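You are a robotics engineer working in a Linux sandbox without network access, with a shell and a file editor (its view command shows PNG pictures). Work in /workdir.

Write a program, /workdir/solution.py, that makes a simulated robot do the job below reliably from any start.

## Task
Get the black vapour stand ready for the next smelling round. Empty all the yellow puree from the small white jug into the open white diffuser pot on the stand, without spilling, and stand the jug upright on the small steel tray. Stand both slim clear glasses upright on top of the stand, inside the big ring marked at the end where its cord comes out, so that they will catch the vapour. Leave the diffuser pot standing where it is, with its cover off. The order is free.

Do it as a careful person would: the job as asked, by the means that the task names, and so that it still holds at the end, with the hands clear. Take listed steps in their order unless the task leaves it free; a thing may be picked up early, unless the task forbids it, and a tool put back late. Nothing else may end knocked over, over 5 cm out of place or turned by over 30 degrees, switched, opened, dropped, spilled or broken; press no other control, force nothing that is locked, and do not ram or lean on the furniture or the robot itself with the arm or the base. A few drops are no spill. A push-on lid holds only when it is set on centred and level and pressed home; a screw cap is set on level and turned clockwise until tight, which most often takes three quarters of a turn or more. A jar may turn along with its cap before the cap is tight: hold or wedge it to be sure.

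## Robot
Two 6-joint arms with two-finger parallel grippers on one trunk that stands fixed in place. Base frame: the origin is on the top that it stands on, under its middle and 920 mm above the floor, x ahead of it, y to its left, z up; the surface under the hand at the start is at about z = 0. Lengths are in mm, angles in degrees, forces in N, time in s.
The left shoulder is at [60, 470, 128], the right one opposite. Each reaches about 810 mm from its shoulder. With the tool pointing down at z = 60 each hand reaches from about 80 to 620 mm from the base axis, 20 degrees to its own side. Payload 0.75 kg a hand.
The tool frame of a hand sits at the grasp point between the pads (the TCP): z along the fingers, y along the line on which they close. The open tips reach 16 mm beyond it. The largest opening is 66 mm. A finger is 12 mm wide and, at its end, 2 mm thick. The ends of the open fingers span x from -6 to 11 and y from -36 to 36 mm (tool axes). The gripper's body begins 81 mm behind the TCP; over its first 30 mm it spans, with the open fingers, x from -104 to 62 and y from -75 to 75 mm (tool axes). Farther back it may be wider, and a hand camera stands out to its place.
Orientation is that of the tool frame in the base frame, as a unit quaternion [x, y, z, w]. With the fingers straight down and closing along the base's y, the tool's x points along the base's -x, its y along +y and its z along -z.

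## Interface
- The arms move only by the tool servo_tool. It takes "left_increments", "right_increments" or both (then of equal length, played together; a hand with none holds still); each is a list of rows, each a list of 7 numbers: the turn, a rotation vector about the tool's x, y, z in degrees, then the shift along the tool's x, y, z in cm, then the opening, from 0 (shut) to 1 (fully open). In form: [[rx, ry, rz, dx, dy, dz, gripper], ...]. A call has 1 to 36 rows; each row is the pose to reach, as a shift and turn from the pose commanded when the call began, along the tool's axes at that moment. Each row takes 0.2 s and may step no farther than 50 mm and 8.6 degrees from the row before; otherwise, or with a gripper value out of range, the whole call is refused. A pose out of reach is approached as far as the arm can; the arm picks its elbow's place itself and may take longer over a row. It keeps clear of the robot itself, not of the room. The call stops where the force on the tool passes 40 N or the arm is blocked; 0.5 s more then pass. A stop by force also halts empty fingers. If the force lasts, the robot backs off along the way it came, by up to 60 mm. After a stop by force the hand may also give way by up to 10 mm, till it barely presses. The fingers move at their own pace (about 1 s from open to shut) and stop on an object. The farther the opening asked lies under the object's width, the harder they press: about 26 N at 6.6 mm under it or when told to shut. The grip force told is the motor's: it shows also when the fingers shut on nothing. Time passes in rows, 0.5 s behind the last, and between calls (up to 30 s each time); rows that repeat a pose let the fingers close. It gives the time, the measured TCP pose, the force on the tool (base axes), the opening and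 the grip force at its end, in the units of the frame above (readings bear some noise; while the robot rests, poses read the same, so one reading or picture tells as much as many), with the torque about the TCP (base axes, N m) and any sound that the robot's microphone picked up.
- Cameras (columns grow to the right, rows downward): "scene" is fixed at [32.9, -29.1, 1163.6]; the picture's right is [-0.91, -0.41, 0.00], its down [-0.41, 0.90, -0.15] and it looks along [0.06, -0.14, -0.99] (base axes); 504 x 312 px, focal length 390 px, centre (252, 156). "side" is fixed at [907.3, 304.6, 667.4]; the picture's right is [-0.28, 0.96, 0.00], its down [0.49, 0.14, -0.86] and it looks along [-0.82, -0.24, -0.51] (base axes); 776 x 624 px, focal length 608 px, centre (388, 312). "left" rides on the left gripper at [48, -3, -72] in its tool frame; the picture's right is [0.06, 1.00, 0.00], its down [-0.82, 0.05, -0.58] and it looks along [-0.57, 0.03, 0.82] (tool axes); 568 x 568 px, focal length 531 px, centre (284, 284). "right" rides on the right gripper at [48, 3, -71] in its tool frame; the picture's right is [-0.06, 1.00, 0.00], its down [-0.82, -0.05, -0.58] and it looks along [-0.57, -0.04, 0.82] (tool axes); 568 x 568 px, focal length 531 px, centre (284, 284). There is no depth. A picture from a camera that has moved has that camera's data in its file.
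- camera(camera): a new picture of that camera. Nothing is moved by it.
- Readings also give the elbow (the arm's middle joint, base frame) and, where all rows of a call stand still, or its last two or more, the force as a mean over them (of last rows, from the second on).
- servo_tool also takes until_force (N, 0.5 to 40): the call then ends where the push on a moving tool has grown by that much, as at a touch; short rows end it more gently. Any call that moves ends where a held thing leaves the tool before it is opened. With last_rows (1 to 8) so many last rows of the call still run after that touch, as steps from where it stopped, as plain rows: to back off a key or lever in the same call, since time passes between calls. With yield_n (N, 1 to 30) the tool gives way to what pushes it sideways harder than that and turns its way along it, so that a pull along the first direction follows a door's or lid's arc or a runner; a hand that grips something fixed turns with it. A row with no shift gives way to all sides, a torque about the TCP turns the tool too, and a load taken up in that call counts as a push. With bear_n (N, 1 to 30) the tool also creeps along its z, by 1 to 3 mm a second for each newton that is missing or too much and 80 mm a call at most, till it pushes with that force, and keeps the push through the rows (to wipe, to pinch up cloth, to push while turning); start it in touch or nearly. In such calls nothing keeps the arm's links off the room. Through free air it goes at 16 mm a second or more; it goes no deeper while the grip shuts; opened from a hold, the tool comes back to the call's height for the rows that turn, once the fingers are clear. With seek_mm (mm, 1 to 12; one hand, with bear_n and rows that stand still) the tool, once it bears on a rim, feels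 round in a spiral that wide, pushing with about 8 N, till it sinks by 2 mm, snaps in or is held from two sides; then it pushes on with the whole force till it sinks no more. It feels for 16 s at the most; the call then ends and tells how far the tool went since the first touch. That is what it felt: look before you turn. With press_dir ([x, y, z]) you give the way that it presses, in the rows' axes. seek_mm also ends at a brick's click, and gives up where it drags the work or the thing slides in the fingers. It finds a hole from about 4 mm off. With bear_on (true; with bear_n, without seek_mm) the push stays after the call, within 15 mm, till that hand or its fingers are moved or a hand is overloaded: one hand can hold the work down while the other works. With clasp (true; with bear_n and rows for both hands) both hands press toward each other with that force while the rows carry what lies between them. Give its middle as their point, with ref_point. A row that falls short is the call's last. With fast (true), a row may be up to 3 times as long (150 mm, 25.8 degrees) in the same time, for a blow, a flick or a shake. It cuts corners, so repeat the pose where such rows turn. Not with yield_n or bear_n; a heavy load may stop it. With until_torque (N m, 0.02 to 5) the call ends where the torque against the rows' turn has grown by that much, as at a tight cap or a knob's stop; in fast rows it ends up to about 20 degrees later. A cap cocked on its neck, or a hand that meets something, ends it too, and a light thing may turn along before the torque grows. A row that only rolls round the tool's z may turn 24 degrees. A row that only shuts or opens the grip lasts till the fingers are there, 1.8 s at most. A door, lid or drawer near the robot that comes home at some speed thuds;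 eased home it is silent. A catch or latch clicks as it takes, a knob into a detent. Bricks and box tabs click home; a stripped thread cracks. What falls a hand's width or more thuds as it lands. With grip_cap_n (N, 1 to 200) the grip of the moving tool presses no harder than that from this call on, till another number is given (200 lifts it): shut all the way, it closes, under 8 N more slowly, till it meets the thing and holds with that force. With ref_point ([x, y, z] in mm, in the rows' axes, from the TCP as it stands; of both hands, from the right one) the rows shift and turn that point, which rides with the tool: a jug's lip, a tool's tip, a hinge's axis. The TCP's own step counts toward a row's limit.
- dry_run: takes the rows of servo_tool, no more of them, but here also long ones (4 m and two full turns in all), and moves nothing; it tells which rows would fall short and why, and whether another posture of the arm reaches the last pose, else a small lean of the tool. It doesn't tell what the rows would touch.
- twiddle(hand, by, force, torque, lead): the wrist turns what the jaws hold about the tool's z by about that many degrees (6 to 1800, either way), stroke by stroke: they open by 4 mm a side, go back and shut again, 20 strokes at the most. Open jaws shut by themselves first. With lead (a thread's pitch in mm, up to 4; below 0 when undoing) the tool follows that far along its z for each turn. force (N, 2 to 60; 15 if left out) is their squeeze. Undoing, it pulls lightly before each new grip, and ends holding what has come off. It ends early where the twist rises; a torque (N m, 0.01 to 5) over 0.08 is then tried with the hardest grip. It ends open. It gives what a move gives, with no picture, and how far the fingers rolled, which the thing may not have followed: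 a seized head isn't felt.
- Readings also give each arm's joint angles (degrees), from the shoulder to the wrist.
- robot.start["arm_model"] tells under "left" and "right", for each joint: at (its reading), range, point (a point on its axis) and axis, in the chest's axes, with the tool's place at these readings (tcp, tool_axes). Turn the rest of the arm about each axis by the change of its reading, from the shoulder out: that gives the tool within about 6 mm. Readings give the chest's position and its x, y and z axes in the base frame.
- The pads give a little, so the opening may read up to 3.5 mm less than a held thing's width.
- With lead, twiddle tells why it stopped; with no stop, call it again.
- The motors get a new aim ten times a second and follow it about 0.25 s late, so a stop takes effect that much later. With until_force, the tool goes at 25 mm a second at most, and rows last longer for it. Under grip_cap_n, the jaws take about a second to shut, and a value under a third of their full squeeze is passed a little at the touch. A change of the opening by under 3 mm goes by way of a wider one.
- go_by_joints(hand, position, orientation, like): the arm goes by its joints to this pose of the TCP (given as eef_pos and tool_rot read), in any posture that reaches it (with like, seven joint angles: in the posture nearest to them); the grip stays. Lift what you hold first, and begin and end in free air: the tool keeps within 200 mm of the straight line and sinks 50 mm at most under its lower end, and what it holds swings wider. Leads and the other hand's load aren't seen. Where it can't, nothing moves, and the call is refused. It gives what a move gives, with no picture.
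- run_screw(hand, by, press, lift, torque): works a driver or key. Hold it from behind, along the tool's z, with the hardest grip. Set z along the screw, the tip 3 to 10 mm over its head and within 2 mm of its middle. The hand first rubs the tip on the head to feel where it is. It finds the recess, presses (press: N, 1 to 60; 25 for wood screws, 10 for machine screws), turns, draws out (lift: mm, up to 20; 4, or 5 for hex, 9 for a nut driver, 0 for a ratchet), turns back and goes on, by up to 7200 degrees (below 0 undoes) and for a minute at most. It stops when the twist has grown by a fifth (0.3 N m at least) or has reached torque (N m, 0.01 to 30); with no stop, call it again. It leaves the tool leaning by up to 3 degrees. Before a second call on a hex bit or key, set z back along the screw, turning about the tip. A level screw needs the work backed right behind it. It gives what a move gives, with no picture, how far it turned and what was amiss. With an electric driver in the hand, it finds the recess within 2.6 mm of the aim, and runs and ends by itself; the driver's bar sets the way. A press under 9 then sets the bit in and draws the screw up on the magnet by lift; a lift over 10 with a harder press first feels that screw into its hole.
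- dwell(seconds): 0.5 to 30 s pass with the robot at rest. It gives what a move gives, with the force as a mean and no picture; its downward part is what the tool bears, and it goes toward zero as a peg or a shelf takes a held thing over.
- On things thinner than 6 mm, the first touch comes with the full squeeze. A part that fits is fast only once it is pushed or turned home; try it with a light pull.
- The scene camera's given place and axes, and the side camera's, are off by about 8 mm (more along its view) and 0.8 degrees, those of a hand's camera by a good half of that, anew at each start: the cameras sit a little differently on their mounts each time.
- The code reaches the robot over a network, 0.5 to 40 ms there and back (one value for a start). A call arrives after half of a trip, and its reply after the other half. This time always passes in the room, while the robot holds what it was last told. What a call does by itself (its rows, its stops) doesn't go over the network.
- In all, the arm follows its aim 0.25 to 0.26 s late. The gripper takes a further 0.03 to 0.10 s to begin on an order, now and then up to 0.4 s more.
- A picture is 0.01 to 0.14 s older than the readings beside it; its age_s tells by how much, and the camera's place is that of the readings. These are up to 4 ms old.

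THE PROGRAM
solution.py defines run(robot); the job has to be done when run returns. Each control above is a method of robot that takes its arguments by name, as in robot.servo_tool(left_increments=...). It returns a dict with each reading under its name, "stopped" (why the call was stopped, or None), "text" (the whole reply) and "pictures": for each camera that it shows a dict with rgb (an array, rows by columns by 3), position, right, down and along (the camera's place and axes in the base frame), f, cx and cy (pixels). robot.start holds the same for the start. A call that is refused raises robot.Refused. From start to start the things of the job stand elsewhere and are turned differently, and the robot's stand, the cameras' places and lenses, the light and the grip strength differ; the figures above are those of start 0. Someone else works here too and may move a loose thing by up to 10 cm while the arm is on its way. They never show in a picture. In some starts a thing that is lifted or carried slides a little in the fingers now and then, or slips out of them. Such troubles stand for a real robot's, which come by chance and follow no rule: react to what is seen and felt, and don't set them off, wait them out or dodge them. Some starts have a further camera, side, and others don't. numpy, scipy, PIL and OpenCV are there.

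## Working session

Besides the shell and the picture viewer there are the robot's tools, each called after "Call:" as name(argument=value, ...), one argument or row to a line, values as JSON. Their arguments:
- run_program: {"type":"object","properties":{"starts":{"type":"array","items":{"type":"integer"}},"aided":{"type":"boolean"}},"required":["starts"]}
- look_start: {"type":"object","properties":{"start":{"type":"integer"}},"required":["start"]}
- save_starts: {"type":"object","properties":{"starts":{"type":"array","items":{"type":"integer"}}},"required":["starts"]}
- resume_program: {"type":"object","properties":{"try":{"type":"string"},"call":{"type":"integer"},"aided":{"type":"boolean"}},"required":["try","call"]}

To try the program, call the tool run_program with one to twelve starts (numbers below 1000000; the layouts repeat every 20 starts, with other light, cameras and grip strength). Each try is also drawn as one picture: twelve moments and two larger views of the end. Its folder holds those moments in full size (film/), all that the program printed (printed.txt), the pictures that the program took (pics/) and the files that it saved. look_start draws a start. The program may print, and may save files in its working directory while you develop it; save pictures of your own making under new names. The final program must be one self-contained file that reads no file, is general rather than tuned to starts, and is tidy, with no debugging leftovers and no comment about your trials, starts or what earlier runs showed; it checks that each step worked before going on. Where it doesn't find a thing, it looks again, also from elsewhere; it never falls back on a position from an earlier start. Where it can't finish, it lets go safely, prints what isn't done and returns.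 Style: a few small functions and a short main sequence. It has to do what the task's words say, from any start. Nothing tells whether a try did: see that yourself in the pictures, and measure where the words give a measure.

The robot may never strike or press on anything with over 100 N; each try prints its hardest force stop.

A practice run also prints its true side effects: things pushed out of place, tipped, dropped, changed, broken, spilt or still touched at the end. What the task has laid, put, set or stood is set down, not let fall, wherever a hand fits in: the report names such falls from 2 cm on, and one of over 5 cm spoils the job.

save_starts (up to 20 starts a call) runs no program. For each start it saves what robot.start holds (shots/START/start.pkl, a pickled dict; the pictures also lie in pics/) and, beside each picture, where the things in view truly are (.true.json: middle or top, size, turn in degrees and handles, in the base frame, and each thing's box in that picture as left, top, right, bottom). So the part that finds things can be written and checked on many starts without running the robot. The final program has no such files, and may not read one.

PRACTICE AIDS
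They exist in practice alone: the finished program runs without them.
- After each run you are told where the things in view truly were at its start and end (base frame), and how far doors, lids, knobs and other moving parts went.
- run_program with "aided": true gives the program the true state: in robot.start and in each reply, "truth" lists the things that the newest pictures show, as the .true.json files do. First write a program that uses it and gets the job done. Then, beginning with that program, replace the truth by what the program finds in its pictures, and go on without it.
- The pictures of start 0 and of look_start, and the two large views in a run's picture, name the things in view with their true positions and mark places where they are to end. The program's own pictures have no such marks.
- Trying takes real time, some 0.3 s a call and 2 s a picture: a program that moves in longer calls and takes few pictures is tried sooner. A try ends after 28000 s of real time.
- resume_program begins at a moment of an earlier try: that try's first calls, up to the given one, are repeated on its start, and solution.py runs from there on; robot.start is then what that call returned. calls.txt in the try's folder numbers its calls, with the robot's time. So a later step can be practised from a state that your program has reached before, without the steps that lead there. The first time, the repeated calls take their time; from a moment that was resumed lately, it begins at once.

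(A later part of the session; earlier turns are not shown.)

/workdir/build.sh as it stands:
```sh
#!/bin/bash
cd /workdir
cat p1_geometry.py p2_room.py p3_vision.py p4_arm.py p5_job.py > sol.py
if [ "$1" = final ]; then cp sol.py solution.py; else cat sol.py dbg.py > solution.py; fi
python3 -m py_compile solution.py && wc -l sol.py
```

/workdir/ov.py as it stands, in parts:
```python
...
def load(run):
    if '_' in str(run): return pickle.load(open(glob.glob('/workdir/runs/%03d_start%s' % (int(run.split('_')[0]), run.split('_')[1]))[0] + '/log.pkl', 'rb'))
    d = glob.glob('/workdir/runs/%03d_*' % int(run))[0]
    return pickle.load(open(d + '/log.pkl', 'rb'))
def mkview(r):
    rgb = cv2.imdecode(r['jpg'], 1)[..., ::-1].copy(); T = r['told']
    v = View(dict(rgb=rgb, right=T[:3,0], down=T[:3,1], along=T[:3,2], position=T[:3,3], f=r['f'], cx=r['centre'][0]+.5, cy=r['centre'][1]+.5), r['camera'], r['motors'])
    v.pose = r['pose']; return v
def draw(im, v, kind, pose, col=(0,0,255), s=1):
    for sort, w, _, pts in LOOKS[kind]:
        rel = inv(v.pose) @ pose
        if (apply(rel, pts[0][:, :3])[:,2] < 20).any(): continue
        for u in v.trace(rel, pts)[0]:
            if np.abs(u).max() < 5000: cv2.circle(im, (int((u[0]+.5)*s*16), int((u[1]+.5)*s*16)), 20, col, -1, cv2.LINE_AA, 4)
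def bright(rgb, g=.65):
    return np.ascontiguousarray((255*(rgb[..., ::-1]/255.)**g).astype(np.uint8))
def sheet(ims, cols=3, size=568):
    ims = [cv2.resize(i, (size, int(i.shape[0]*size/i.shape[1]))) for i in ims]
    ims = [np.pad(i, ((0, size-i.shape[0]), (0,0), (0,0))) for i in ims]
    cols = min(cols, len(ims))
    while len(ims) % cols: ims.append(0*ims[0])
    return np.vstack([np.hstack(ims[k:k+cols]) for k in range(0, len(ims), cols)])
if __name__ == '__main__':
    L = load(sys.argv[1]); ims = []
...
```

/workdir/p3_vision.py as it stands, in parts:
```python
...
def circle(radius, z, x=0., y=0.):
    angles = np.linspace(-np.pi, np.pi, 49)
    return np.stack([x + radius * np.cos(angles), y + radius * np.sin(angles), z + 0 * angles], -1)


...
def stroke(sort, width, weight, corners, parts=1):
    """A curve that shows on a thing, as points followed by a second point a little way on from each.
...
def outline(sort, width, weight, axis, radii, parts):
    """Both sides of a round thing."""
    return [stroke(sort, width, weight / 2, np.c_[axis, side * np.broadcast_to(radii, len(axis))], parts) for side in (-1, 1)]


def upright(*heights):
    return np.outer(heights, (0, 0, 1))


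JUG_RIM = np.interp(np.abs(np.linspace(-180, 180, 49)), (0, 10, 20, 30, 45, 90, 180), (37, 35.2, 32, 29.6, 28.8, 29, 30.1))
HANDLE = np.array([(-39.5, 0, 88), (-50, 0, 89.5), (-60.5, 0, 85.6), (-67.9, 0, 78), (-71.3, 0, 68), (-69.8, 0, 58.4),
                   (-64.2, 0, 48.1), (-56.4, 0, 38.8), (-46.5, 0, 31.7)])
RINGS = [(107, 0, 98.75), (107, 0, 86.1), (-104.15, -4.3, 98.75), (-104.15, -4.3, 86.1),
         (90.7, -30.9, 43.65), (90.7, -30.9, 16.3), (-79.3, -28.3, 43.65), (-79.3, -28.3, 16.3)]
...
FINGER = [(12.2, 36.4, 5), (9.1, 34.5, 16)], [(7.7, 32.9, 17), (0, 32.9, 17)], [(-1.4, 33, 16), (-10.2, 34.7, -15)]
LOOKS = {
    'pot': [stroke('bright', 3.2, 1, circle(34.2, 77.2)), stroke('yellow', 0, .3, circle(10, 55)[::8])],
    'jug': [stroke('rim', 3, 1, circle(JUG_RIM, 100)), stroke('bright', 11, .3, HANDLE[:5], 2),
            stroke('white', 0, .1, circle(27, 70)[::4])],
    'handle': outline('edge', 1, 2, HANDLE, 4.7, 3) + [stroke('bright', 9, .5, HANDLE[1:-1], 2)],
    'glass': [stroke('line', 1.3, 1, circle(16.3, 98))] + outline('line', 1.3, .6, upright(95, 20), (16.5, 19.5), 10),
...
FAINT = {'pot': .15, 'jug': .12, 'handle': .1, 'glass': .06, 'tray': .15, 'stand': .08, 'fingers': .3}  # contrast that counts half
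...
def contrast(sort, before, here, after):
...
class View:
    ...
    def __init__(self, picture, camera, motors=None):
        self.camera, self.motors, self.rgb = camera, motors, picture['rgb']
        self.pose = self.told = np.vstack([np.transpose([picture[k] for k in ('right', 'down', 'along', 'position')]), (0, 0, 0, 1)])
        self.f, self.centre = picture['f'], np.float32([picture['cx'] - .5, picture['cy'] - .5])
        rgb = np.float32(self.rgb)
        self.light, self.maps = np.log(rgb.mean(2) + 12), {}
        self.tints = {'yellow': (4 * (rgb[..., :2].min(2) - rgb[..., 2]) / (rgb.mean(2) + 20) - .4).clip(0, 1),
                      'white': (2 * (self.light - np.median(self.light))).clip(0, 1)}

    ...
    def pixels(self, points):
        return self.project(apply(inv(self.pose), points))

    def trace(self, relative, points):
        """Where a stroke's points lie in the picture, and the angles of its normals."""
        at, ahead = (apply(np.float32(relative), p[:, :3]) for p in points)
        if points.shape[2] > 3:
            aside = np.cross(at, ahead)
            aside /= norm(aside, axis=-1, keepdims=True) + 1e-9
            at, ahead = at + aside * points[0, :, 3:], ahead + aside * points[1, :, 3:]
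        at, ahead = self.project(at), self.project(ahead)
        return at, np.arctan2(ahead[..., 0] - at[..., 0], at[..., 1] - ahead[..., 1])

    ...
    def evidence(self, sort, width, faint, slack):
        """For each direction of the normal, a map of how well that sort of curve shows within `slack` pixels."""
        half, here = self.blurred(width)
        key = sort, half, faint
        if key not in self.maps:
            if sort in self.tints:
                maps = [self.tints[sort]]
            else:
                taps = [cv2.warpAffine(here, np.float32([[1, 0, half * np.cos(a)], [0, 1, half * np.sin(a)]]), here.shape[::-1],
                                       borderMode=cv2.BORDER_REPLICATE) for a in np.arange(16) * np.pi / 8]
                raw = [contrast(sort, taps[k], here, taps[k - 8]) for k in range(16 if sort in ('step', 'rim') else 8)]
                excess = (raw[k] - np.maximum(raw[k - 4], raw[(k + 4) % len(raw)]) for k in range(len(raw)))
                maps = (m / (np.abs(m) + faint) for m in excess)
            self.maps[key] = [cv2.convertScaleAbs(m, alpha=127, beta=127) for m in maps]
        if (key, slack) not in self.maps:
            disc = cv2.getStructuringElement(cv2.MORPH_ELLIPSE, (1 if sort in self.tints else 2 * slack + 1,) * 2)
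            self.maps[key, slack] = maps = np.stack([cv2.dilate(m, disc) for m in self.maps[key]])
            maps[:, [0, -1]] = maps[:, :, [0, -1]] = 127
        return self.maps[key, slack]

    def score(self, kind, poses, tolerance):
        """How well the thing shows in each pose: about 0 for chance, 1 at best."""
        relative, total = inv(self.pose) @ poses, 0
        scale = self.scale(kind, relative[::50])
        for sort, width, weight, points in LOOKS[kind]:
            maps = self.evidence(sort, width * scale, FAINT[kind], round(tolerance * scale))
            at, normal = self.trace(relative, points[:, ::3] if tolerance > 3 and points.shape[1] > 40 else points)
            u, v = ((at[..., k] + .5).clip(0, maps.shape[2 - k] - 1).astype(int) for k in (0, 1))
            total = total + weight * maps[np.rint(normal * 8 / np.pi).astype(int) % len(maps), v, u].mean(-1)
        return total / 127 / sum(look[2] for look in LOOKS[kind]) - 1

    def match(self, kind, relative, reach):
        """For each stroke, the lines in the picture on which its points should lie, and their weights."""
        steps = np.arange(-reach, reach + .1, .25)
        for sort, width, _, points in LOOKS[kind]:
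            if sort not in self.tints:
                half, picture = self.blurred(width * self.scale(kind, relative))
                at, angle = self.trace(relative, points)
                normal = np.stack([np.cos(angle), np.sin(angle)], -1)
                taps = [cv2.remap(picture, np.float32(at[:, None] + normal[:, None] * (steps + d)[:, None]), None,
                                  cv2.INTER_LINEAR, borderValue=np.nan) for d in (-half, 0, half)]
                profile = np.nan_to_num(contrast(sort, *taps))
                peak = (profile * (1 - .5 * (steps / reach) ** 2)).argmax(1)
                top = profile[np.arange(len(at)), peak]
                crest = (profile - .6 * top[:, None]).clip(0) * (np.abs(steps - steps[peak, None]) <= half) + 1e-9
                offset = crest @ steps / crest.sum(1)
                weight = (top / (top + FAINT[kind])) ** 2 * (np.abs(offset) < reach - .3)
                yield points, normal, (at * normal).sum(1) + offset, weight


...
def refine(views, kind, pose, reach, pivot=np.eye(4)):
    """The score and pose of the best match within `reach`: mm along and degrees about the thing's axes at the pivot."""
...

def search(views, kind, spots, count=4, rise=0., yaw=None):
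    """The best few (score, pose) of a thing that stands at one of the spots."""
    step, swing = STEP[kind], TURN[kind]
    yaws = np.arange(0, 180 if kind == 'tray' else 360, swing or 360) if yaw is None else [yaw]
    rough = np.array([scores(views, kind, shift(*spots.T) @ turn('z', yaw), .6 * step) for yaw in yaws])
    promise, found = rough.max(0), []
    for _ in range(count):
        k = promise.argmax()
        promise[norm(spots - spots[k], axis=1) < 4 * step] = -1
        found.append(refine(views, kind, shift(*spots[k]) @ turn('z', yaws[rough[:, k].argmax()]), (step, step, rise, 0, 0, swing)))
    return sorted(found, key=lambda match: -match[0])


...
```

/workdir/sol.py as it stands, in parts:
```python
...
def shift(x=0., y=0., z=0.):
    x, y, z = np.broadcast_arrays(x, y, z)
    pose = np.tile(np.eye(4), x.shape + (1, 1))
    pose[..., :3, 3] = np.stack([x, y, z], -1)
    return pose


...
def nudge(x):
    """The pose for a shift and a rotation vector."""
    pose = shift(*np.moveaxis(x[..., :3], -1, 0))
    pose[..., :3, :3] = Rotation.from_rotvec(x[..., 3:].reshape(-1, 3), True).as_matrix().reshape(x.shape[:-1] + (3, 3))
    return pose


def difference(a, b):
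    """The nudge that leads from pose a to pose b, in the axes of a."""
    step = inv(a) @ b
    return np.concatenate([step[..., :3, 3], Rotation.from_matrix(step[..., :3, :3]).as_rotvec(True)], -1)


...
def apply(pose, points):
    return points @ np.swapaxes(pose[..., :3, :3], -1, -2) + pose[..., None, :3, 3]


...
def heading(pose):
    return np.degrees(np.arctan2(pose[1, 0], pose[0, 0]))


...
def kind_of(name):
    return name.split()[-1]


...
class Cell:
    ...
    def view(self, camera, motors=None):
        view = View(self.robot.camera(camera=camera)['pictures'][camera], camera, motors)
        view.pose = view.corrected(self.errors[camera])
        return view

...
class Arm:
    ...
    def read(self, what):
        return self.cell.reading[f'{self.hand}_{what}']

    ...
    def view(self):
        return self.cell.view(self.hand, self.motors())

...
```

View /workdir/v/ov.png

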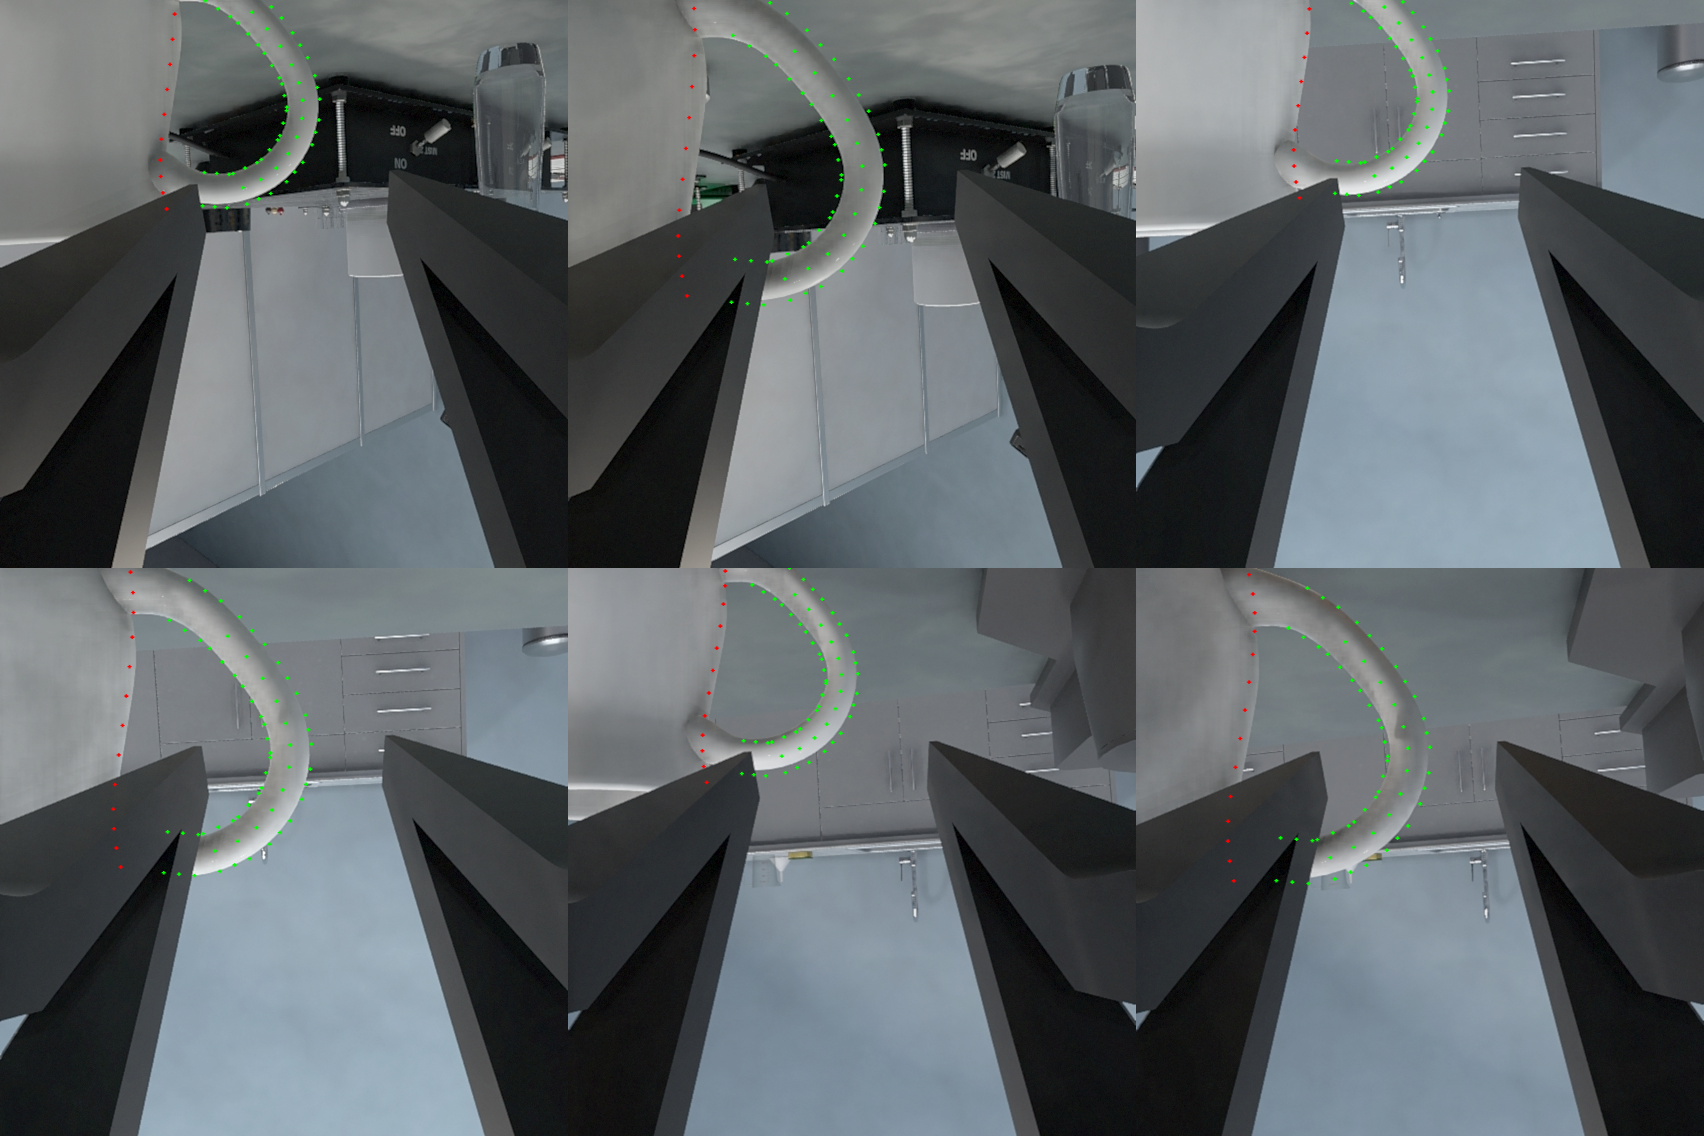

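```bash
cd /workdir && cat > inhand.py <<'E'
from ov import *
import re
np.set_printoptions(precision=1, suppress=True, linewidth=200)
def cases(runs):
    for run in runs:
        r,s=run.split('_'); txt=open('runs/%03d_start%s/printed.txt'%(int(r),s)).read().split('\n'); L=load(run); truth=None; grip0=None
        for l in txt:
            m=re.search(r'TRUTH milk jug \((.*?)\) (\S+) (\S+)',l)
            if m: truth=np.array([*map(float,m[1].split(',')),float(m[2]),float(m[3])])
            if '> lift' in l: grip0=None
            m=re.search(r'refine \[scene@(\d+)',l)
            if m and L['views'][int(m[1])]['held']:
                n=int(m[1]); ns=[n]+([n+1] if 'side@' in l else [])
                name,grip,tool=L['views'][n]['held'][0]
                if name!='jug': continue
                if grip0 is None: grip0=grip
                yield run,n,mkview(L['views'][n-1]),[mkview(L['views'][k]) for k in ns],tool,grip0,truth
def report(P,truth):
    mid=apply(P,np.array([(-16.5,0,50)]))[0]
    return 'mid err %s yaw err %4.0f tilt %4.1f/%2.0f'%(mid-truth[:3],(heading(P)-truth[3])%360-180,np.degrees(np.arccos(P[2,2])),truth[4])
if __name__=='__main__':
  BODY=upright(10,20,30,45,60,75,85),(36.5,38,38,36.3,33.5,30,28.5)
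  LOOKS['held']=[stroke('rim',3,1,circle(JUG_RIM,100)),stroke('bright',11,.3,HANDLE[:4],2)]+outline('edge',2,.4,*BODY,2); FAINT['held']=.12
  ims=[]
  for run,n,hand,fixed,tool,grip,truth in cases(['10_22','10_24','10_25','10_6','10_8']):
    P0=tool@inv(grip); pivot=shift(*grip[:3,3])
    print(run,n,'nominal',report(P0,truth), 'side', np.sign(grip[1,2]))
    for v in fixed:
        s,P=refine([v],'held',P0,(3,3,0,30,6,15),pivot)
        print('    ',v.camera,'%.2f'%s,difference(P0@pivot,P@pivot),report(P,truth))
        if v.camera=='scene':
            c=v.pixels(apply(P,np.array([(-16.5,0,60)])))[0]; im=cv2.resize(bright(v.rgb),None,fx=6,fy=6,interpolation=cv2.INTER_CUBIC); draw(im,v,'held',P,s=6)
            ims.append(cv2.getRectSubPix(im,(400,400),(float(c[0]*6),float(c[1]*6))))
  cv2.imwrite('v/ov.png',sheet(ims,5,330))
E
time python3 inhand.py
```

```text
10_22 23 nominal mid err [-2.3  3.4  1.6] yaw err   -0 tilt  2.5/ 9 side 1.0
     scene 0.64 [ 2.9  0.8 -0.1  0.8 -1.1  2.6] mid err [-5.9  6.6  2.6] yaw err    2 tilt  2.4/ 9
     side 0.51 [-0.4 -0.4  0.1 -6.4  5.7  3. ] mid err [-2.5  0.7 -3.7] yaw err    2 tilt  9.3/ 9
10_22 28 nominal mid err [3.9 4.8 1.9] yaw err    0 tilt 11.9/19 side 1.0
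     scene 0.43 [  1.3  -1.   -0.5 -11.9   6.1  -0.1] mid err [ 1.8 -0.6 -3.8] yaw err   -1 tilt 21.9/19
     side 0.64 [ 0.1  0.8  0.2 -8.8  4.4 -2.1] mid err [ 1.6  0.6 -1.5] yaw err   -3 tilt 19.0/19
10_22 33 nominal mid err [4.6 5.9 0.9] yaw err    0 tilt 15.4/24 side 1.0
     scene 0.48 [  0.1   0.   -0.  -10.2   5.6  -0.4] mid err [ 2.3  1.4 -3.5] yaw err   -1 tilt 24.1/24
     side 0.60 [ -1.6  -0.8  -0.1 -10.2   5.3  -0.5] mid err [ 1.   0.4 -2.9] yaw err   -1 tilt 23.8/24
10_24 40 nominal mid err [ 4.1 -2.7 12.4] yaw err    1 tilt  2.4/10 side 1.0
     scene 0.55 [-0.3  4.5  0.1 -1.   7.3 -1.9] mid err [2.3 0.2 5.6] yaw err   -1 tilt  6.3/10
     side 0.27 [  3.4   2.5   0.2 -21.9   7.2  -6.1] mid err [  1.5 -13.1   7.9] yaw err   -6 tilt 24.2/10
10_24 45 nominal mid err [ 6.  -1.1 13.4] yaw err    7 tilt  9.0/ 7 side 1.0
     scene 0.27 [-3.6 -1.6 -0.  25.   0.7  3.3] mid err [ 6.3  8.4 14.8] yaw err   10 tilt 24.3/ 7
     side 0.10 [ -2.3  -3.4  -0.2  21.1  -4.7 -12.1] mid err [-0.5 -8.7 17.3] yaw err   -6 tilt 24.4/ 7
10_24 50 nominal mid err [ 8.8  7.8 12.4] yaw err   12 tilt 16.9/14 side 1.0
     scene 0.49 [ -1.9   0.9  -0.2 -12.2   9.6  -9.8] mid err [-0.2 -2.1  3.4] yaw err    1 tilt 14.8/14
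     side 0.25 [-4.2  0.2 -0.1 -1.8 -7.1 -8.4] mid err [ 0.9  2.7 18.4] yaw err    3 tilt 24.2/14
10_25 24 nominal mid err [ 6.4 -2.1  2. ] yaw err    1 tilt  2.6/ 4 side 1.0
     scene 0.70 [-2.4 -0.6  0.1 -0.9  5.5 -0.7] mid err [ 2.2 -0.4 -3.2] yaw err   -0 tilt  3.8/ 4
     side 0.42 [-1.3 -0.8  0.1 -0.5  6.3  0.9] mid err [ 3.8  0.1 -3.8] yaw err    1 tilt  4.2/ 4
10_25 29 nominal mid err [ 5.4 -1.   1.3] yaw err    0 tilt 13.3/20 side 1.0
     scene 0.61 [-1.2  1.5 -0.2 -4.3  5.6 -0.8] mid err [ 0.9 -0.4 -3.2] yaw err   -1 tilt 19.9/20
     side 0.06 [ 1.8 -3.3 -0.2 32.5  7.1 16.3] mid err [ 9.1 21.2  3.2] yaw err   18 tilt 37.7/20
10_25 34 nominal mid err [ 3.8 -3.1  0. ] yaw err   -0 tilt 13.8/21 side 1.0
     scene 0.61 [-0.7  1.5  0.1 -6.7  5.6 -0.7] mid err [ 0.8  0.1 -4.4] yaw err   -1 tilt 21.0/21
     side 0.51 [-0.9  3.7 -0.1 -5.3  6.4  0.9] mid err [ 4.5  2.1 -5.3] yaw err    0 tilt 21.2/21
10_6 38 nominal mid err [ 5.2  4.3 10.8] yaw err    8 tilt  0.8/12 side 1.0
     scene 0.41 [  3.    3.   -0.  -31.8   8.9 -11.7] mid err [23.3 -0.1  8.5] yaw err   -5 tilt 32.6/12
     side 0.26 [ -3.5  -0.6   0.1 -10.8  -3.9   0.9] mid err [ 7.7  1.6 14.8] yaw err   10 tilt 10.8/12
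10_6 43 nominal mid err [ 7.8  4.  12.2] yaw err   12 tilt  3.1/11 side 1.0
     scene 0.45 [-1.8 -2.7 -0.  -8.1  8.1 -0.6] mid err [ 5.3 -3.4  4.8] yaw err   11 tilt 10.8/11
     side 0.24 [-4.5  2.  -0.1  6.1 -5.9 -8.1] mid err [ 5.4 -0.9 17.3] yaw err    4 tilt 10.1/11
10_6 48 nominal mid err [ 9.1  5.3 11.6] yaw err   12 tilt  5.3/12 side 1.0
     scene 0.31 [ -1.6   3.9  -0.5 -31.1  10.3 -11. ] mid err [  8.6 -13.2   7. ] yaw err   -1 tilt 31.3/12
     side 0.17 [  2.4   2.9  -0.5 -21.1   1.2   5.2] mid err [10.8  7.2 10.5] yaw err   17 tilt 22.1/12
10_8 23 nominal mid err [5.9 5.5 9.7] yaw err   -3 tilt  1.1/15 side 1.0
     scene 0.59 [ 1.1  2.3 -0.1 -8.4  5.4  3.2] mid err [3.5 6.4 4.2] yaw err   -0 tilt 10.9/15
     side 0.64 [  1.2   4.6  -0.2 -10.9  10.2   0.5] mid err [3.2 4.  0.1] yaw err   -4 tilt 15.9/15
10_8 28 nominal mid err [10.8  6.5  4.7] yaw err    6 tilt  3.7/20 side 1.0
     scene 0.21 [ 3.1 -0.5 -0.1 12.   7.5 10.1] mid err [13.4 19.2 -1.2] yaw err   16 tilt 10.5/20
     side 0.73 [ -2.1   4.   -0.3 -16.4   9.4  -5.8] mid err [ 3.3  0.3 -3. ] yaw err   -2 tilt 20.0/20
10_8 33 nominal mid err [11.6  4.2  7.5] yaw err    9 tilt 10.7/22 side 1.0
     scene 0.43 [  0.9  -2.1  -0.3 -24.    8.2  -6.2] mid err [-3.  -4.1  1.8] yaw err    2 tilt 24.6/22
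     side 0.60 [  3.8   3.1  -0.1 -22.1   4.3  -5.1] mid err [ 5.5 -3.   5.6] yaw err    4 tilt 23.5/22
10_8 39 nominal mid err [-3.9 -2.3  1.2] yaw err   -1 tilt  2.9/ 5 side -1.0
     scene 0.57 [-2.4  1.6  0.1  2.   6.5 -1.9] mid err [-0.9  1.1 -5.1] yaw err   -3 tilt  4.1/ 5
     side 0.40 [-1.  -2.9 -0.2  5.2  4.3  1.6] mid err [-2.3 -0.7 -3.1] yaw err    1 tilt  5.2/ 5
10_8 44 nominal mid err [-4.7 -2.8  1.8] yaw err   -1 tilt  3.9/ 6 side -1.0
     scene 0.67 [-2.5 -1.4 -0.   1.4  5.6  0.2] mid err [-2.5  0.8 -3.8] yaw err   -0 tilt  2.7/ 6
     side 0.41 [-1.7 -2.8 -0.1  4.9  3.9  1.8] mid err [-2.5 -1.  -2.2] yaw err    1 tilt  5.5/ 6
real	0m25.501s
user	0m26.834s
sys	0m1.473s
```

View /workdir/v/ov.png

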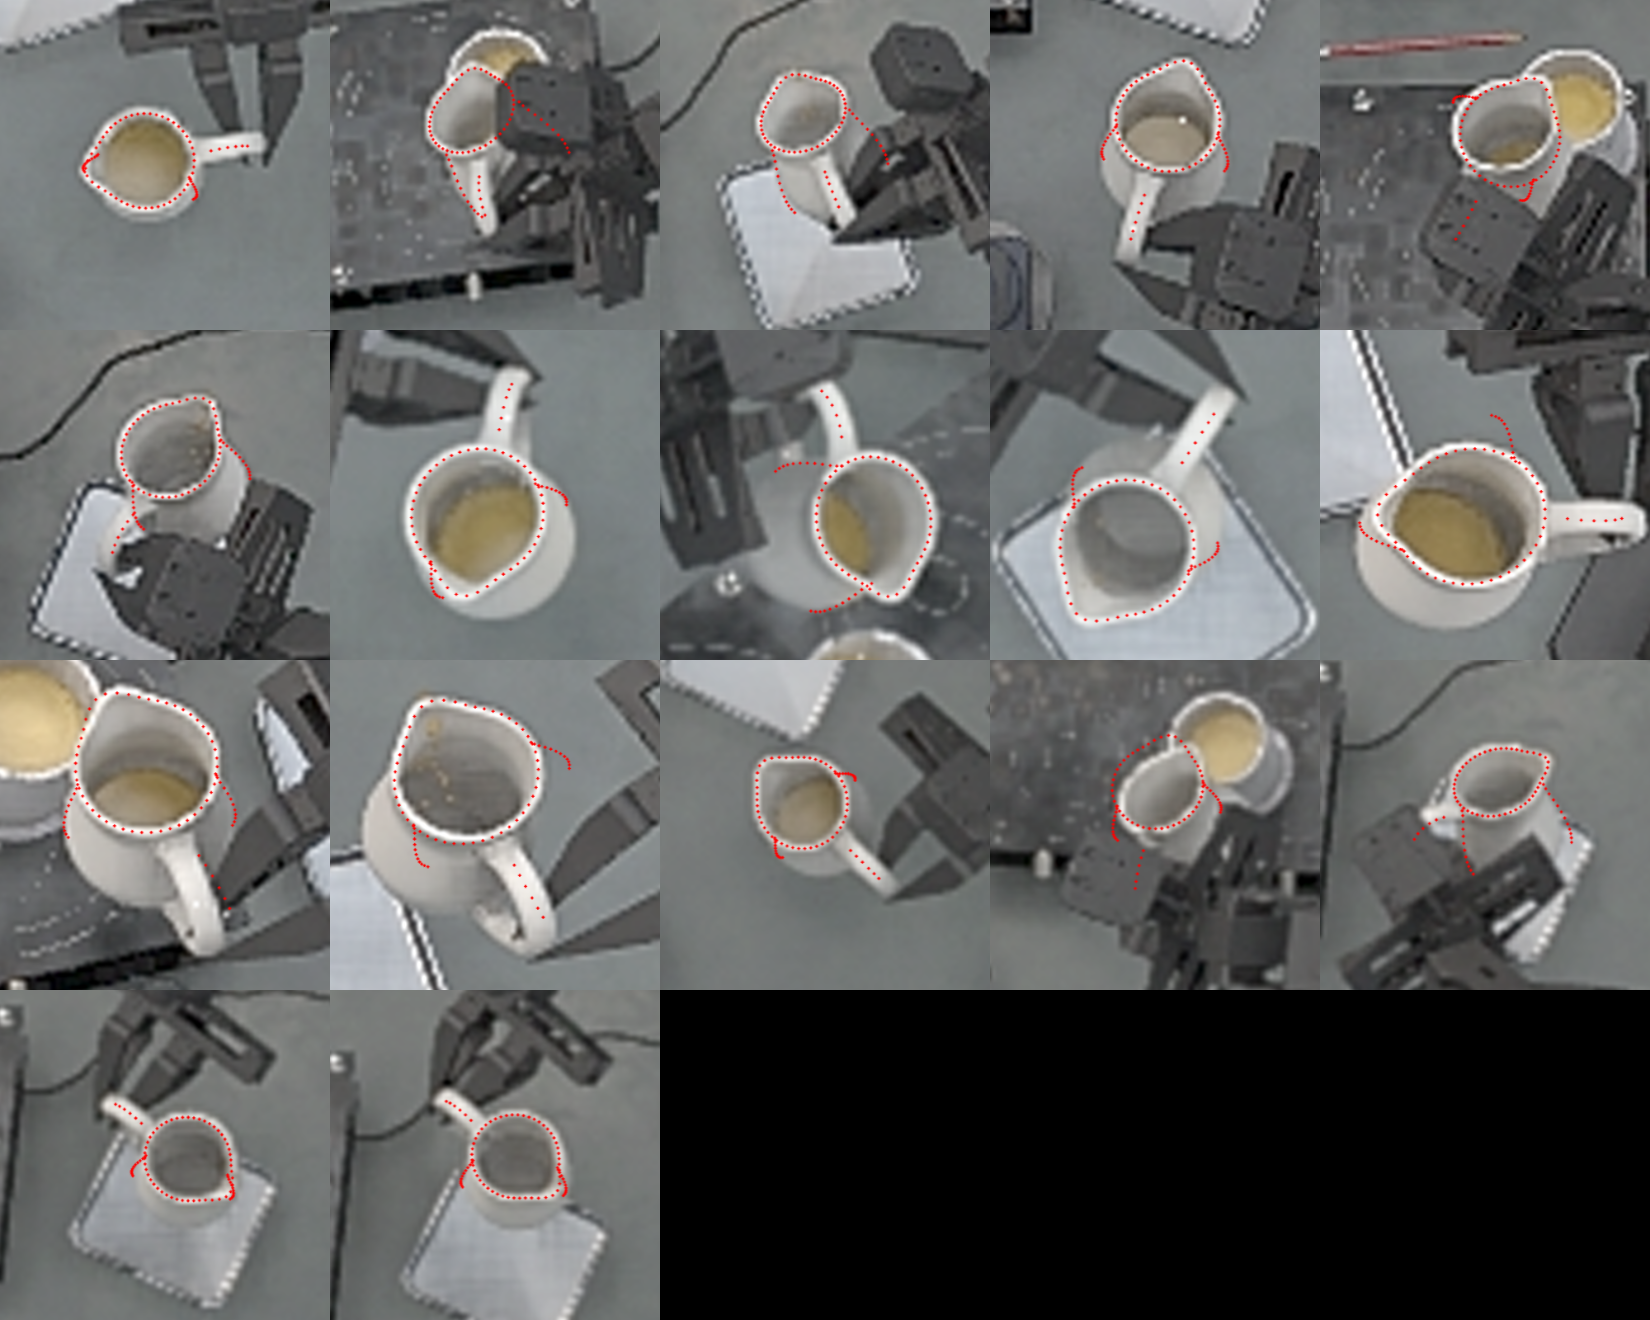

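```bash
cd /workdir && python3 - <<'E'
s=open('p3_vision.py').read()
s=s.replace("outline('edge', 1, 2, HANDLE, 4.7, 3) + [stroke('bright', 9, .5, HANDLE[1:-1], 2)],",
"""outline('edge', 1, 2, HANDLE, 4.3, 3) + [stroke('bright', 9, .5, HANDLE[1:-1], 2)],
    'held handle': outline('edge', 1, 2, HANDLE[2:], 4.3, 4) + outline('edge', 1, 1, BODY[:4], GIRTH[:4], 4),
    'held jug': [stroke('rim', 3, 1, circle(JUG_RIM, 100)), stroke('bright', 11, .3, HANDLE[:4], 2),
                 *outline('edge', 2, .4, BODY, GIRTH, 2)],""")
s=s.replace("RINGS = [","BODY, GIRTH = upright(20, 30, 45, 60, 75, 85), (38, 38, 36.3, 33.5, 30, 28.5)\nRINGS = [")
s=s.replace("FAINT[kind]","FAINT[kind_of(kind)]")
s=s.replace("""        self.light, self.maps = np.log(rgb.mean(2) + 12), {}
""","""        self.light, self.clear, self.maps = np.log(rgb.mean(2) + 12), np.ones(rgb.shape[:2], np.float32), {}
""")
s=s.replace("""    def trace(self""","""    def ignore_fingers(self, tool, width):
        outline = np.vstack([(27.7, 46, -50), *FINGER, (-24.4, 37.4, -65), (0, 90, -65)]) - (0, 33 - width / 2, 0)
        for side in (-1, 1):
            cv2.fillPoly(self.clear, [np.int32(self.pixels(apply(tool, outline * (1, side, 1))))], 0)
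        self.clear = cv2.erode(self.clear, np.ones((13, 13)))

    def trace(self""")
s=s.replace("cv2.convertScaleAbs(m, alpha=127, beta=127)","cv2.convertScaleAbs(m * self.clear, alpha=127, beta=127)")
s=s.replace("""                taps = [cv2.remap(picture, np.float32(at[:, None] + normal[:, None] * (steps + d)[:, None]), None,
                                  cv2.INTER_LINEAR, borderValue=np.nan) for d in (-half, 0, half)]
                profile = np.nan_to_num(contrast(sort, *taps))
""","""                clear, *taps = (cv2.remap(layer, np.float32(at[:, None] + normal[:, None] * (steps + d)[:, None]), None,
                                          cv2.INTER_LINEAR, borderValue=np.nan)
                                for layer, d in ((self.clear, 0), (picture, -half), (picture, 0), (picture, half)))
                profile = np.nan_to_num(clear * contrast(sort, *taps))
""")
s=s.replace("def search(",'''def track(sights, pose, spread, pivot):
    """The pose, within about `spread` of the given one, in which a thing best matches all its sights together."""
    def moved(x):
        return pose @ pivot @ nudge(x) @ inv(pivot)

    x, random = np.zeros((1, 6)), np.random.default_rng(0)
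    for scatter in (1, .6, .4, .25, .15, .1):
        x = random.choice(x, 2000) + scatter * random.normal(0, spread, (2000, 6))
        merit = sum(view.score(kind, moved(x), 3 * scatter) for view, kind in sights) - .01 * ((x / spread) ** 2).sum(1)
        x = x[np.argsort(-merit)[:int(60 * scatter)]]
    return moved(x.mean(0))


def search(''')
open('p3_vision.py','w').write(s)
E
./build.sh; cat > t11.py <<'E'
from inhand import *
import time
ims=[]
for run,n,hand,fixed,tool,grip,truth in cases(['10_22','10_24','10_25','10_6','10_8']):
    P0=tool@inv(grip); pivot=shift(*grip[:3,3]); hand.ignore_fingers(tool,12)
    print(run,n,'nominal',report(P0,truth))
    for fx in (fixed,fixed[:1],[]):
        S=[(hand,'held handle')]+[(v,'held jug') for v in fx]; t=time.time()
        P=track(S,P0,np.array([1.5,3,6,12,6,6]),pivot)
        print('    ',' '.join('%.2f'%v.score(k,P[None],0)[0] for v,k in S).ljust(15),difference(P0@pivot,P@pivot),report(P,truth),'%.1fs'%(time.time()-t))
        if len(fx)==2:
            im=bright(hand.rgb); im[hand.clear<.5,0]=120; draw(im,hand,'held handle',P); ims.append(im[:400])
cv2.imwrite('v/ov.png',np.vstack([np.hstack([cv2.resize(i,None,fx=.7,fy=.7) for i in ims[k:k+4]]) for k in (0,4,8,12)]))
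E
OMP_NUM_THREADS=1 python3 t11.py
```

```text
1162 sol.py
10_22 23 nominal mid err [-2.3  3.4  1.6] yaw err   -0 tilt  2.5/ 9
     0.28 0.53 0.49  [-1.1  0.   2.9 -5.6  5.4  0.4] mid err [-0.8  0.4 -0.4] yaw err   -0 tilt  8.7/ 9 1.0s
     0.36 0.62       [ 0.3  0.  -2.8  3.4  1.7  3.1] mid err [-6.4  2.8 -2.5] yaw err    3 tilt  6.0/ 9 0.3s
     0.38            [-0.4  1.3 -3.3  6.2  1.2  0.2] mid err [-5.7  2.5 -2.5] yaw err   -0 tilt  8.2/ 9 0.2s
10_22 28 nominal mid err [3.9 4.8 1.9] yaw err    0 tilt 11.9/19
     0.27 0.43 0.61  [-1.   0.8  2.1 -7.3  6.3 -0.8] mid err [-0.   2.2 -1.1] yaw err   -1 tilt 19.9/19 1.3s
     0.24 0.47       [ -1.    0.9   2.6 -11.7   7.4  -2.4] mid err [-0.6 -0.8 -1.1] yaw err   -3 tilt 23.0/19 0.3s
     0.31            [-0.3  0.7 -2.8  1.2  1.7  1.5] mid err [ 2.1  7.2 -2.2] yaw err    2 tilt 13.6/19 0.2s
10_22 33 nominal mid err [4.6 5.9 0.9] yaw err    0 tilt 15.4/24
     0.28 0.48 0.58  [ -1.3  -0.5   1.9 -11.    6.2  -0.2] mid err [ 1.1  0.5 -1.7] yaw err   -1 tilt 25.0/24 1.1s
     0.32 0.48       [ -1.6   0.8   0.9 -10.6   5.6  -1.1] mid err [ 0.9  1.3 -2.1] yaw err   -1 tilt 24.3/24 0.3s
     0.35            [-0.5  1.6 -3.3  2.9  1.4  1.9] mid err [ 1.8  9.6 -3.3] yaw err    2 tilt 16.8/24 0.2s
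10_24 40 nominal mid err [ 4.1 -2.7 12.4] yaw err    1 tilt  2.4/10
     0.21 0.61 0.55  [-0.7  6.3 -1.9 -2.  11.8 -2.6] mid err [ 0.4  1.4 -0.5] yaw err   -2 tilt 10.8/10 1.0s
     0.32 0.61       [-0.2  5.  -3.9 -2.3  8.6 -2.6] mid err [ 1.8 -0.4  0.3] yaw err   -2 tilt  8.1/10 0.3s
     0.32            [-0.7  2.4 -7.4  6.   3.4  6.5] mid err [5.1 7.5 1.9] yaw err    8 tilt  4.6/10 0.2s
10_24 45 nominal mid err [ 6.  -1.1 13.4] yaw err    7 tilt  9.0/ 7
     0.40 0.34 0.66  [-0.9  4.5 -3.6 -4.8 11.  -5.4] mid err [ 2.1 -1.9 -0.7] yaw err    1 tilt  6.5/ 7 1.1s
     0.43 0.33       [-1.3  4.3 -1.9 -2.1 11.7 -4.8] mid err [ 2.1 -0.4  0.2] yaw err    1 tilt  4.4/ 7 0.4s
     0.37            [-1.   1.6 -6.5  2.3  5.   3.4] mid err [7.6 4.  1.9] yaw err   10 tilt  3.7/ 7 0.1s
10_24 50 nominal mid err [ 8.8  7.8 12.4] yaw err   12 tilt 16.9/14
     0.30 0.49 0.63  [ -1.1   4.9  -3.3 -11.   10.5 -11.2] mid err [ 2.4 -0.1 -0.4] yaw err   -0 tilt 13.1/14 1.1s
     0.25 0.53       [ -1.    4.3  -4.6 -10.9   8.6 -11.9] mid err [ 2.5 -1.3  0.4] yaw err   -1 tilt 14.1/14 0.3s
     0.37            [-0.7  1.8 -7.3 -4.   4.5  1.2] mid err [10.4  8.2  0.6] yaw err   13 tilt 13.8/14 0.2s
10_25 24 nominal mid err [ 6.4 -2.1  2. ] yaw err    1 tilt  2.6/ 4
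     0.37 0.68 0.42  [-1.8  1.6  0.8  0.1  5.4 -1.9] mid err [ 3.7  0.2 -2.4] yaw err   -1 tilt  3.2/ 4 1.1s
     0.42 0.67       [-1.6  0.4 -0.8  2.1  4.5 -0.3] mid err [ 4.7  0.6 -3.1] yaw err    0 tilt  2.4/ 4 0.3s
     0.37            [-0.3  1.5 -1.6  2.5  4.8  2.1] mid err [ 8.   2.3 -4.1] yaw err    3 tilt  2.9/ 4 0.2s
10_25 29 nominal mid err [ 5.4 -1.   1.3] yaw err    0 tilt 13.3/20
     0.33 0.61 0.02  [-1.4  1.4 -1.1 -2.2  5.1  0.3] mid err [ 1.4  1.2 -3.7] yaw err    0 tilt 18.8/20 1.1s
     0.28 0.62       [-0.5  1.2 -0.3 -2.8  4.7 -0.5] mid err [ 2.3 -0.2 -2.7] yaw err   -1 tilt 18.5/20 0.3s
     0.31            [-0.6  1.5 -0.1  3.2  3.8  2.6] mid err [ 4.5  4.6 -1.7] yaw err    3 tilt 17.0/20 0.2s
10_25 34 nominal mid err [ 3.8 -3.1  0. ] yaw err   -0 tilt 13.8/21
     0.25 0.57 0.50  [-1.5  2.5  1.5 -6.1  5.8 -0.7] mid err [ 2.   1.  -2.9] yaw err   -1 tilt 20.9/21 1.1s
     0.26 0.60       [-0.5  0.9 -0.3 -7.4  5.4 -0.5] mid err [ 0.3 -0.4 -4.6] yaw err   -1 tilt 21.0/21 0.4s
     0.38            [-0.3  0.5 -1.6  0.6  5.   1.6] mid err [ 4.5  1.  -5.6] yaw err    1 tilt 18.8/21 0.2s
10_6 38 nominal mid err [ 5.2  4.3 10.8] yaw err    8 tilt  0.8/12
     0.21 0.67 0.60  [-0.2  7.6 -1.5 -3.6 11.9 -6.4] mid err [ 4.2 -1.1 -1.3] yaw err    2 tilt 12.8/12 1.0s
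     0.29 0.67       [-0.3  6.  -3.2 -3.  11.3 -5.1] mid err [ 4.3 -0.8 -2.5] yaw err    3 tilt 12.1/12 0.3s
     0.28            [-0.5  2.5 -3.5  0.4  8.5  3.7] mid err [-1.3  1.2 -0.5] yaw err   12 tilt  9.1/12 0.1s
10_6 43 nominal mid err [ 7.8  4.  12.2] yaw err   12 tilt  3.1/11
     0.25 0.66 0.69  [ -0.6   7.4  -4.3  -7.6  10.6 -10. ] mid err [ 4.2 -2.1 -1.2] yaw err    1 tilt 11.6/11 0.9s
     0.33 0.55       [-1.8  6.9 -2.  -6.3  8.8 -7.9] mid err [ 3.5 -0.2  2.4] yaw err    3 tilt  9.5/11 0.3s
     0.38            [-0.7  2.8 -4.4  2.8  7.4  3. ] mid err [3.2 9.4 0.7] yaw err   15 tilt  4.9/11 0.2s
10_6 48 nominal mid err [ 9.1  5.3 11.6] yaw err   12 tilt  5.3/12
     0.28 0.60 0.68  [-0.2  7.  -4.4 -9.6 10.  -7.8] mid err [ 7.2  0.4 -1.4] yaw err    4 tilt 10.7/12 1.1s
     0.32 0.60       [-0.4  6.6 -5.1 -8.   8.4 -6.5] mid err [ 7.3  2.  -0.9] yaw err    5 tilt  8.7/12 0.6s
     0.31            [-0.6  1.1 -5.8  5.4  7.8  0.5] mid err [ 5.8  7.8 -1.6] yaw err   13 tilt  5.6/12 0.3s
10_8 23 nominal mid err [5.9 5.5 9.7] yaw err   -3 tilt  1.1/15
     0.31 0.67 0.65  [-0.3  3.1  0.5 -9.8 11.7  2.4] mid err [ 1.4  2.7 -0.6] yaw err   -2 tilt 16.3/15 1.6s
     0.31 0.62       [-0.7  3.  -0.7 -6.7  9.2  3. ] mid err [0.6 4.5 0.3] yaw err   -1 tilt 12.4/15 0.4s
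     0.36            [-1.1  1.2 -3.   0.7  6.5  5.5] mid err [-1.6  7.3  0.7] yaw err    3 tilt  7.4/15 0.2s
10_8 28 nominal mid err [10.8  6.5  4.7] yaw err    6 tilt  3.7/20
     0.23 0.25 0.72  [ -1.3   3.8  -0.2 -17.1   9.1  -6.2] mid err [ 3.9 -0.6 -2.5] yaw err   -2 tilt 20.5/20 1.1s
     0.26 0.31       [ -0.9   3.4   0.7 -17.9   9.6  -7.5] mid err [ 3.3 -2.5 -1.7] yaw err   -3 tilt 21.4/20 0.6s
     0.34            [-0.9  1.1 -5.2 -3.4  3.6 -1.1] mid err [ 8.8  5.5 -3.9] yaw err    5 tilt  6.0/20 0.4s
10_8 33 nominal mid err [11.6  4.2  7.5] yaw err    9 tilt 10.7/22
     0.21 0.45 0.55  [ -0.2   0.6  -1.5 -20.9   9.4  -6. ] mid err [-0.6 -1.1 -1.3] yaw err    2 tilt 21.4/22 1.7s
     0.25 0.42       [ -0.2   2.8  -1.9 -22.    8.1  -9.4] mid err [-1.4 -1.5  0.3] yaw err   -1 tilt 22.3/22 0.6s
     0.40            [-0.9  1.1 -5.4 -3.8  3.2 -1.9] mid err [ 9.6  3.3 -1.1] yaw err    7 tilt  8.9/22 0.3s
10_8 39 nominal mid err [-3.9 -2.3  1.2] yaw err   -1 tilt  2.9/ 5
     0.29 0.62 0.39  [-1.8 -0.3  1.3  3.3  5.  -0.5] mid err [-1.7  0.2 -2.5] yaw err   -1 tilt  3.8/ 5 1.2s
     0.34 0.62       [-1.6 -0.  -0.8  1.1  4.1 -1.4] mid err [-3.   0.5 -3.6] yaw err   -2 tilt  1.6/ 5 0.4s
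     0.34            [-0.4 -1.1 -2.9 -4.2  3.2 -3. ] mid err [-7.4  1.9 -4.5] yaw err   -4 tilt  4.3/ 5 0.2s
10_8 44 nominal mid err [-4.7 -2.8  1.8] yaw err   -1 tilt  3.9/ 6
     0.29 0.65 0.40  [-2.2 -1.5  0.7  3.9  4.7  0.9] mid err [-1.9 -0.5 -2.2] yaw err    0 tilt  4.6/ 6 1.7s
     0.34 0.68       [-2.2 -2.6 -1.1 -1.8  4.8  0.2] mid err [-4.7  1.7 -4. ] yaw err   -1 tilt  1.4/ 6 0.4s
     0.30            [-0.4 -1.4 -2.9 -2.   3.5 -3. ] mid err [-7.5  1.3 -4.4] yaw err   -4 tilt  1.2/ 6 0.2s
```

View /workdir/v/ov.png

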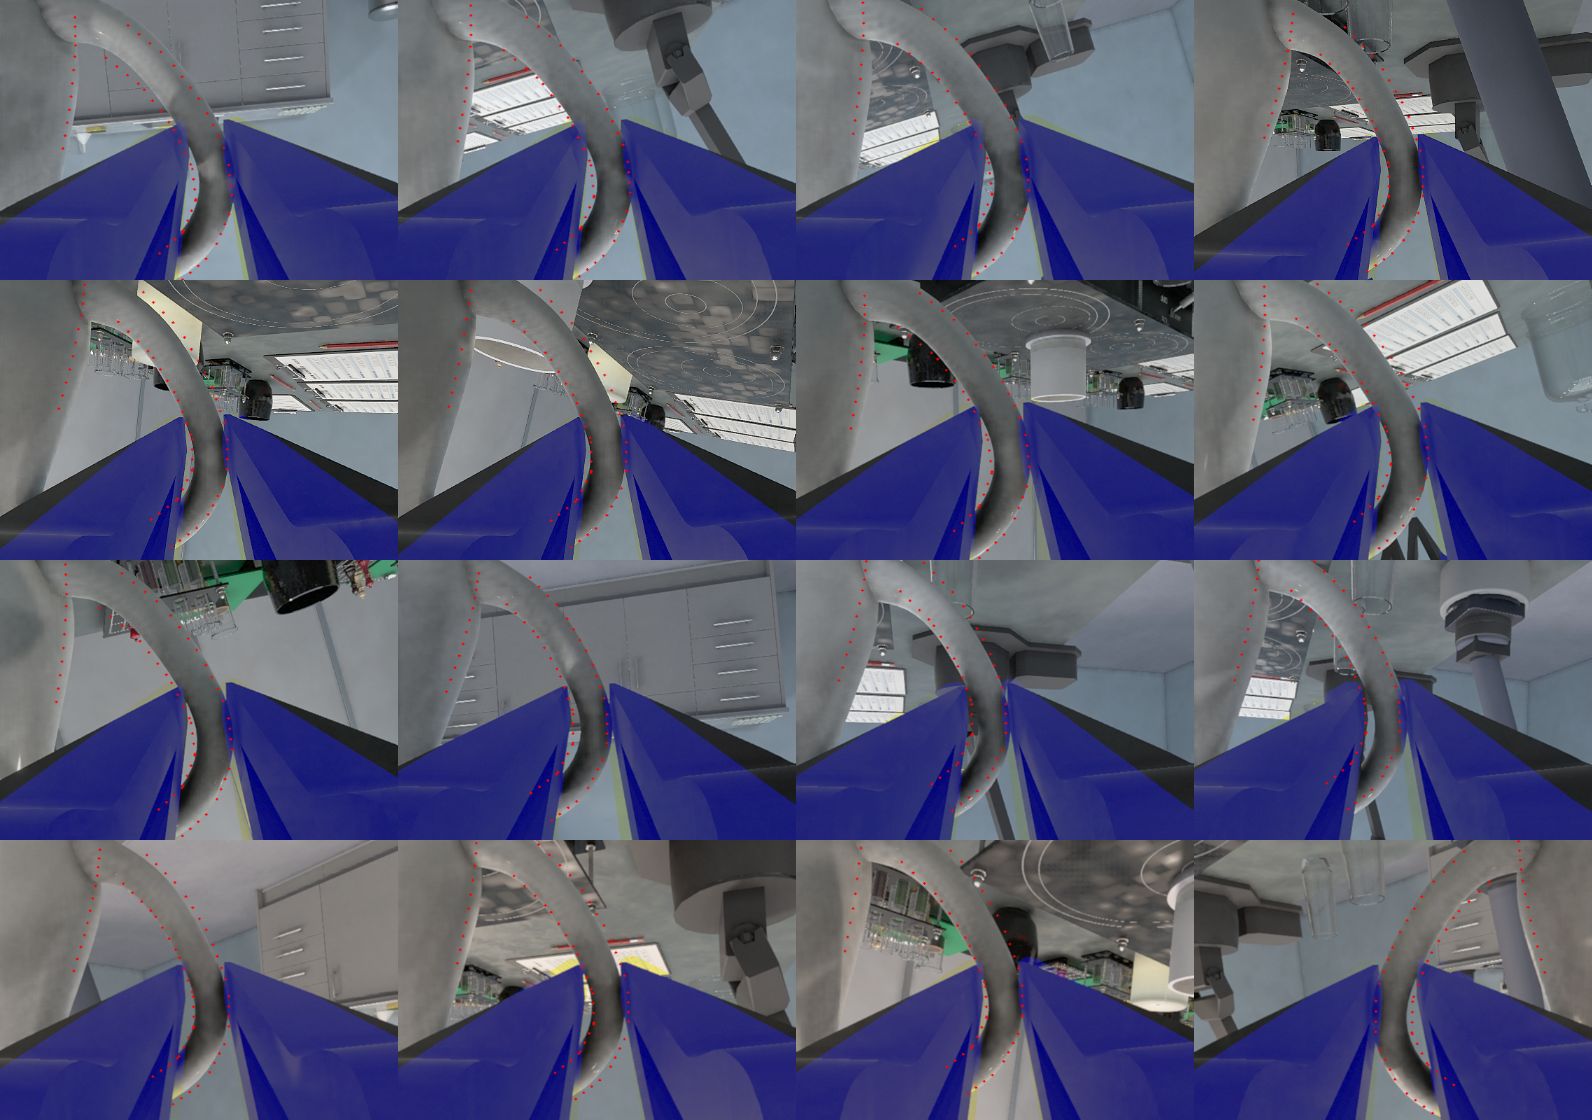

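```bash
cd /workdir && cat > t12.py <<'E'
from ov import *
np.set_printoptions(precision=1, suppress=True, linewidth=200)
L=load('10_8'); ims=[]; c=np.array([[67.,35,18]])
for n,r in enumerate(L['views']):
    if n<50: continue
    v=mkview(r); u=v.pixels(c)[0]; d=apply(inv(v.pose),c)[0,2]
    if d>0 and 90<u[0]<480 and 70<u[1]<420 and len(ims)<12:
        h=75*v.f/d; im=cv2.resize(cv2.getRectSubPix(bright(v.rgb),(int(2*h),int(2*h)),(float(u[0]),float(u[1]))),(420,420),interpolation=cv2.INTER_CUBIC)
        cv2.putText(im,'%d %.0f'%(n,d),(5,20),0,.7,(0,255,255),2); ims.append(im)
cv2.imwrite('v/ov.png',sheet(ims,4,420))
E
python3 t12.py
```

```text
(no output)
```

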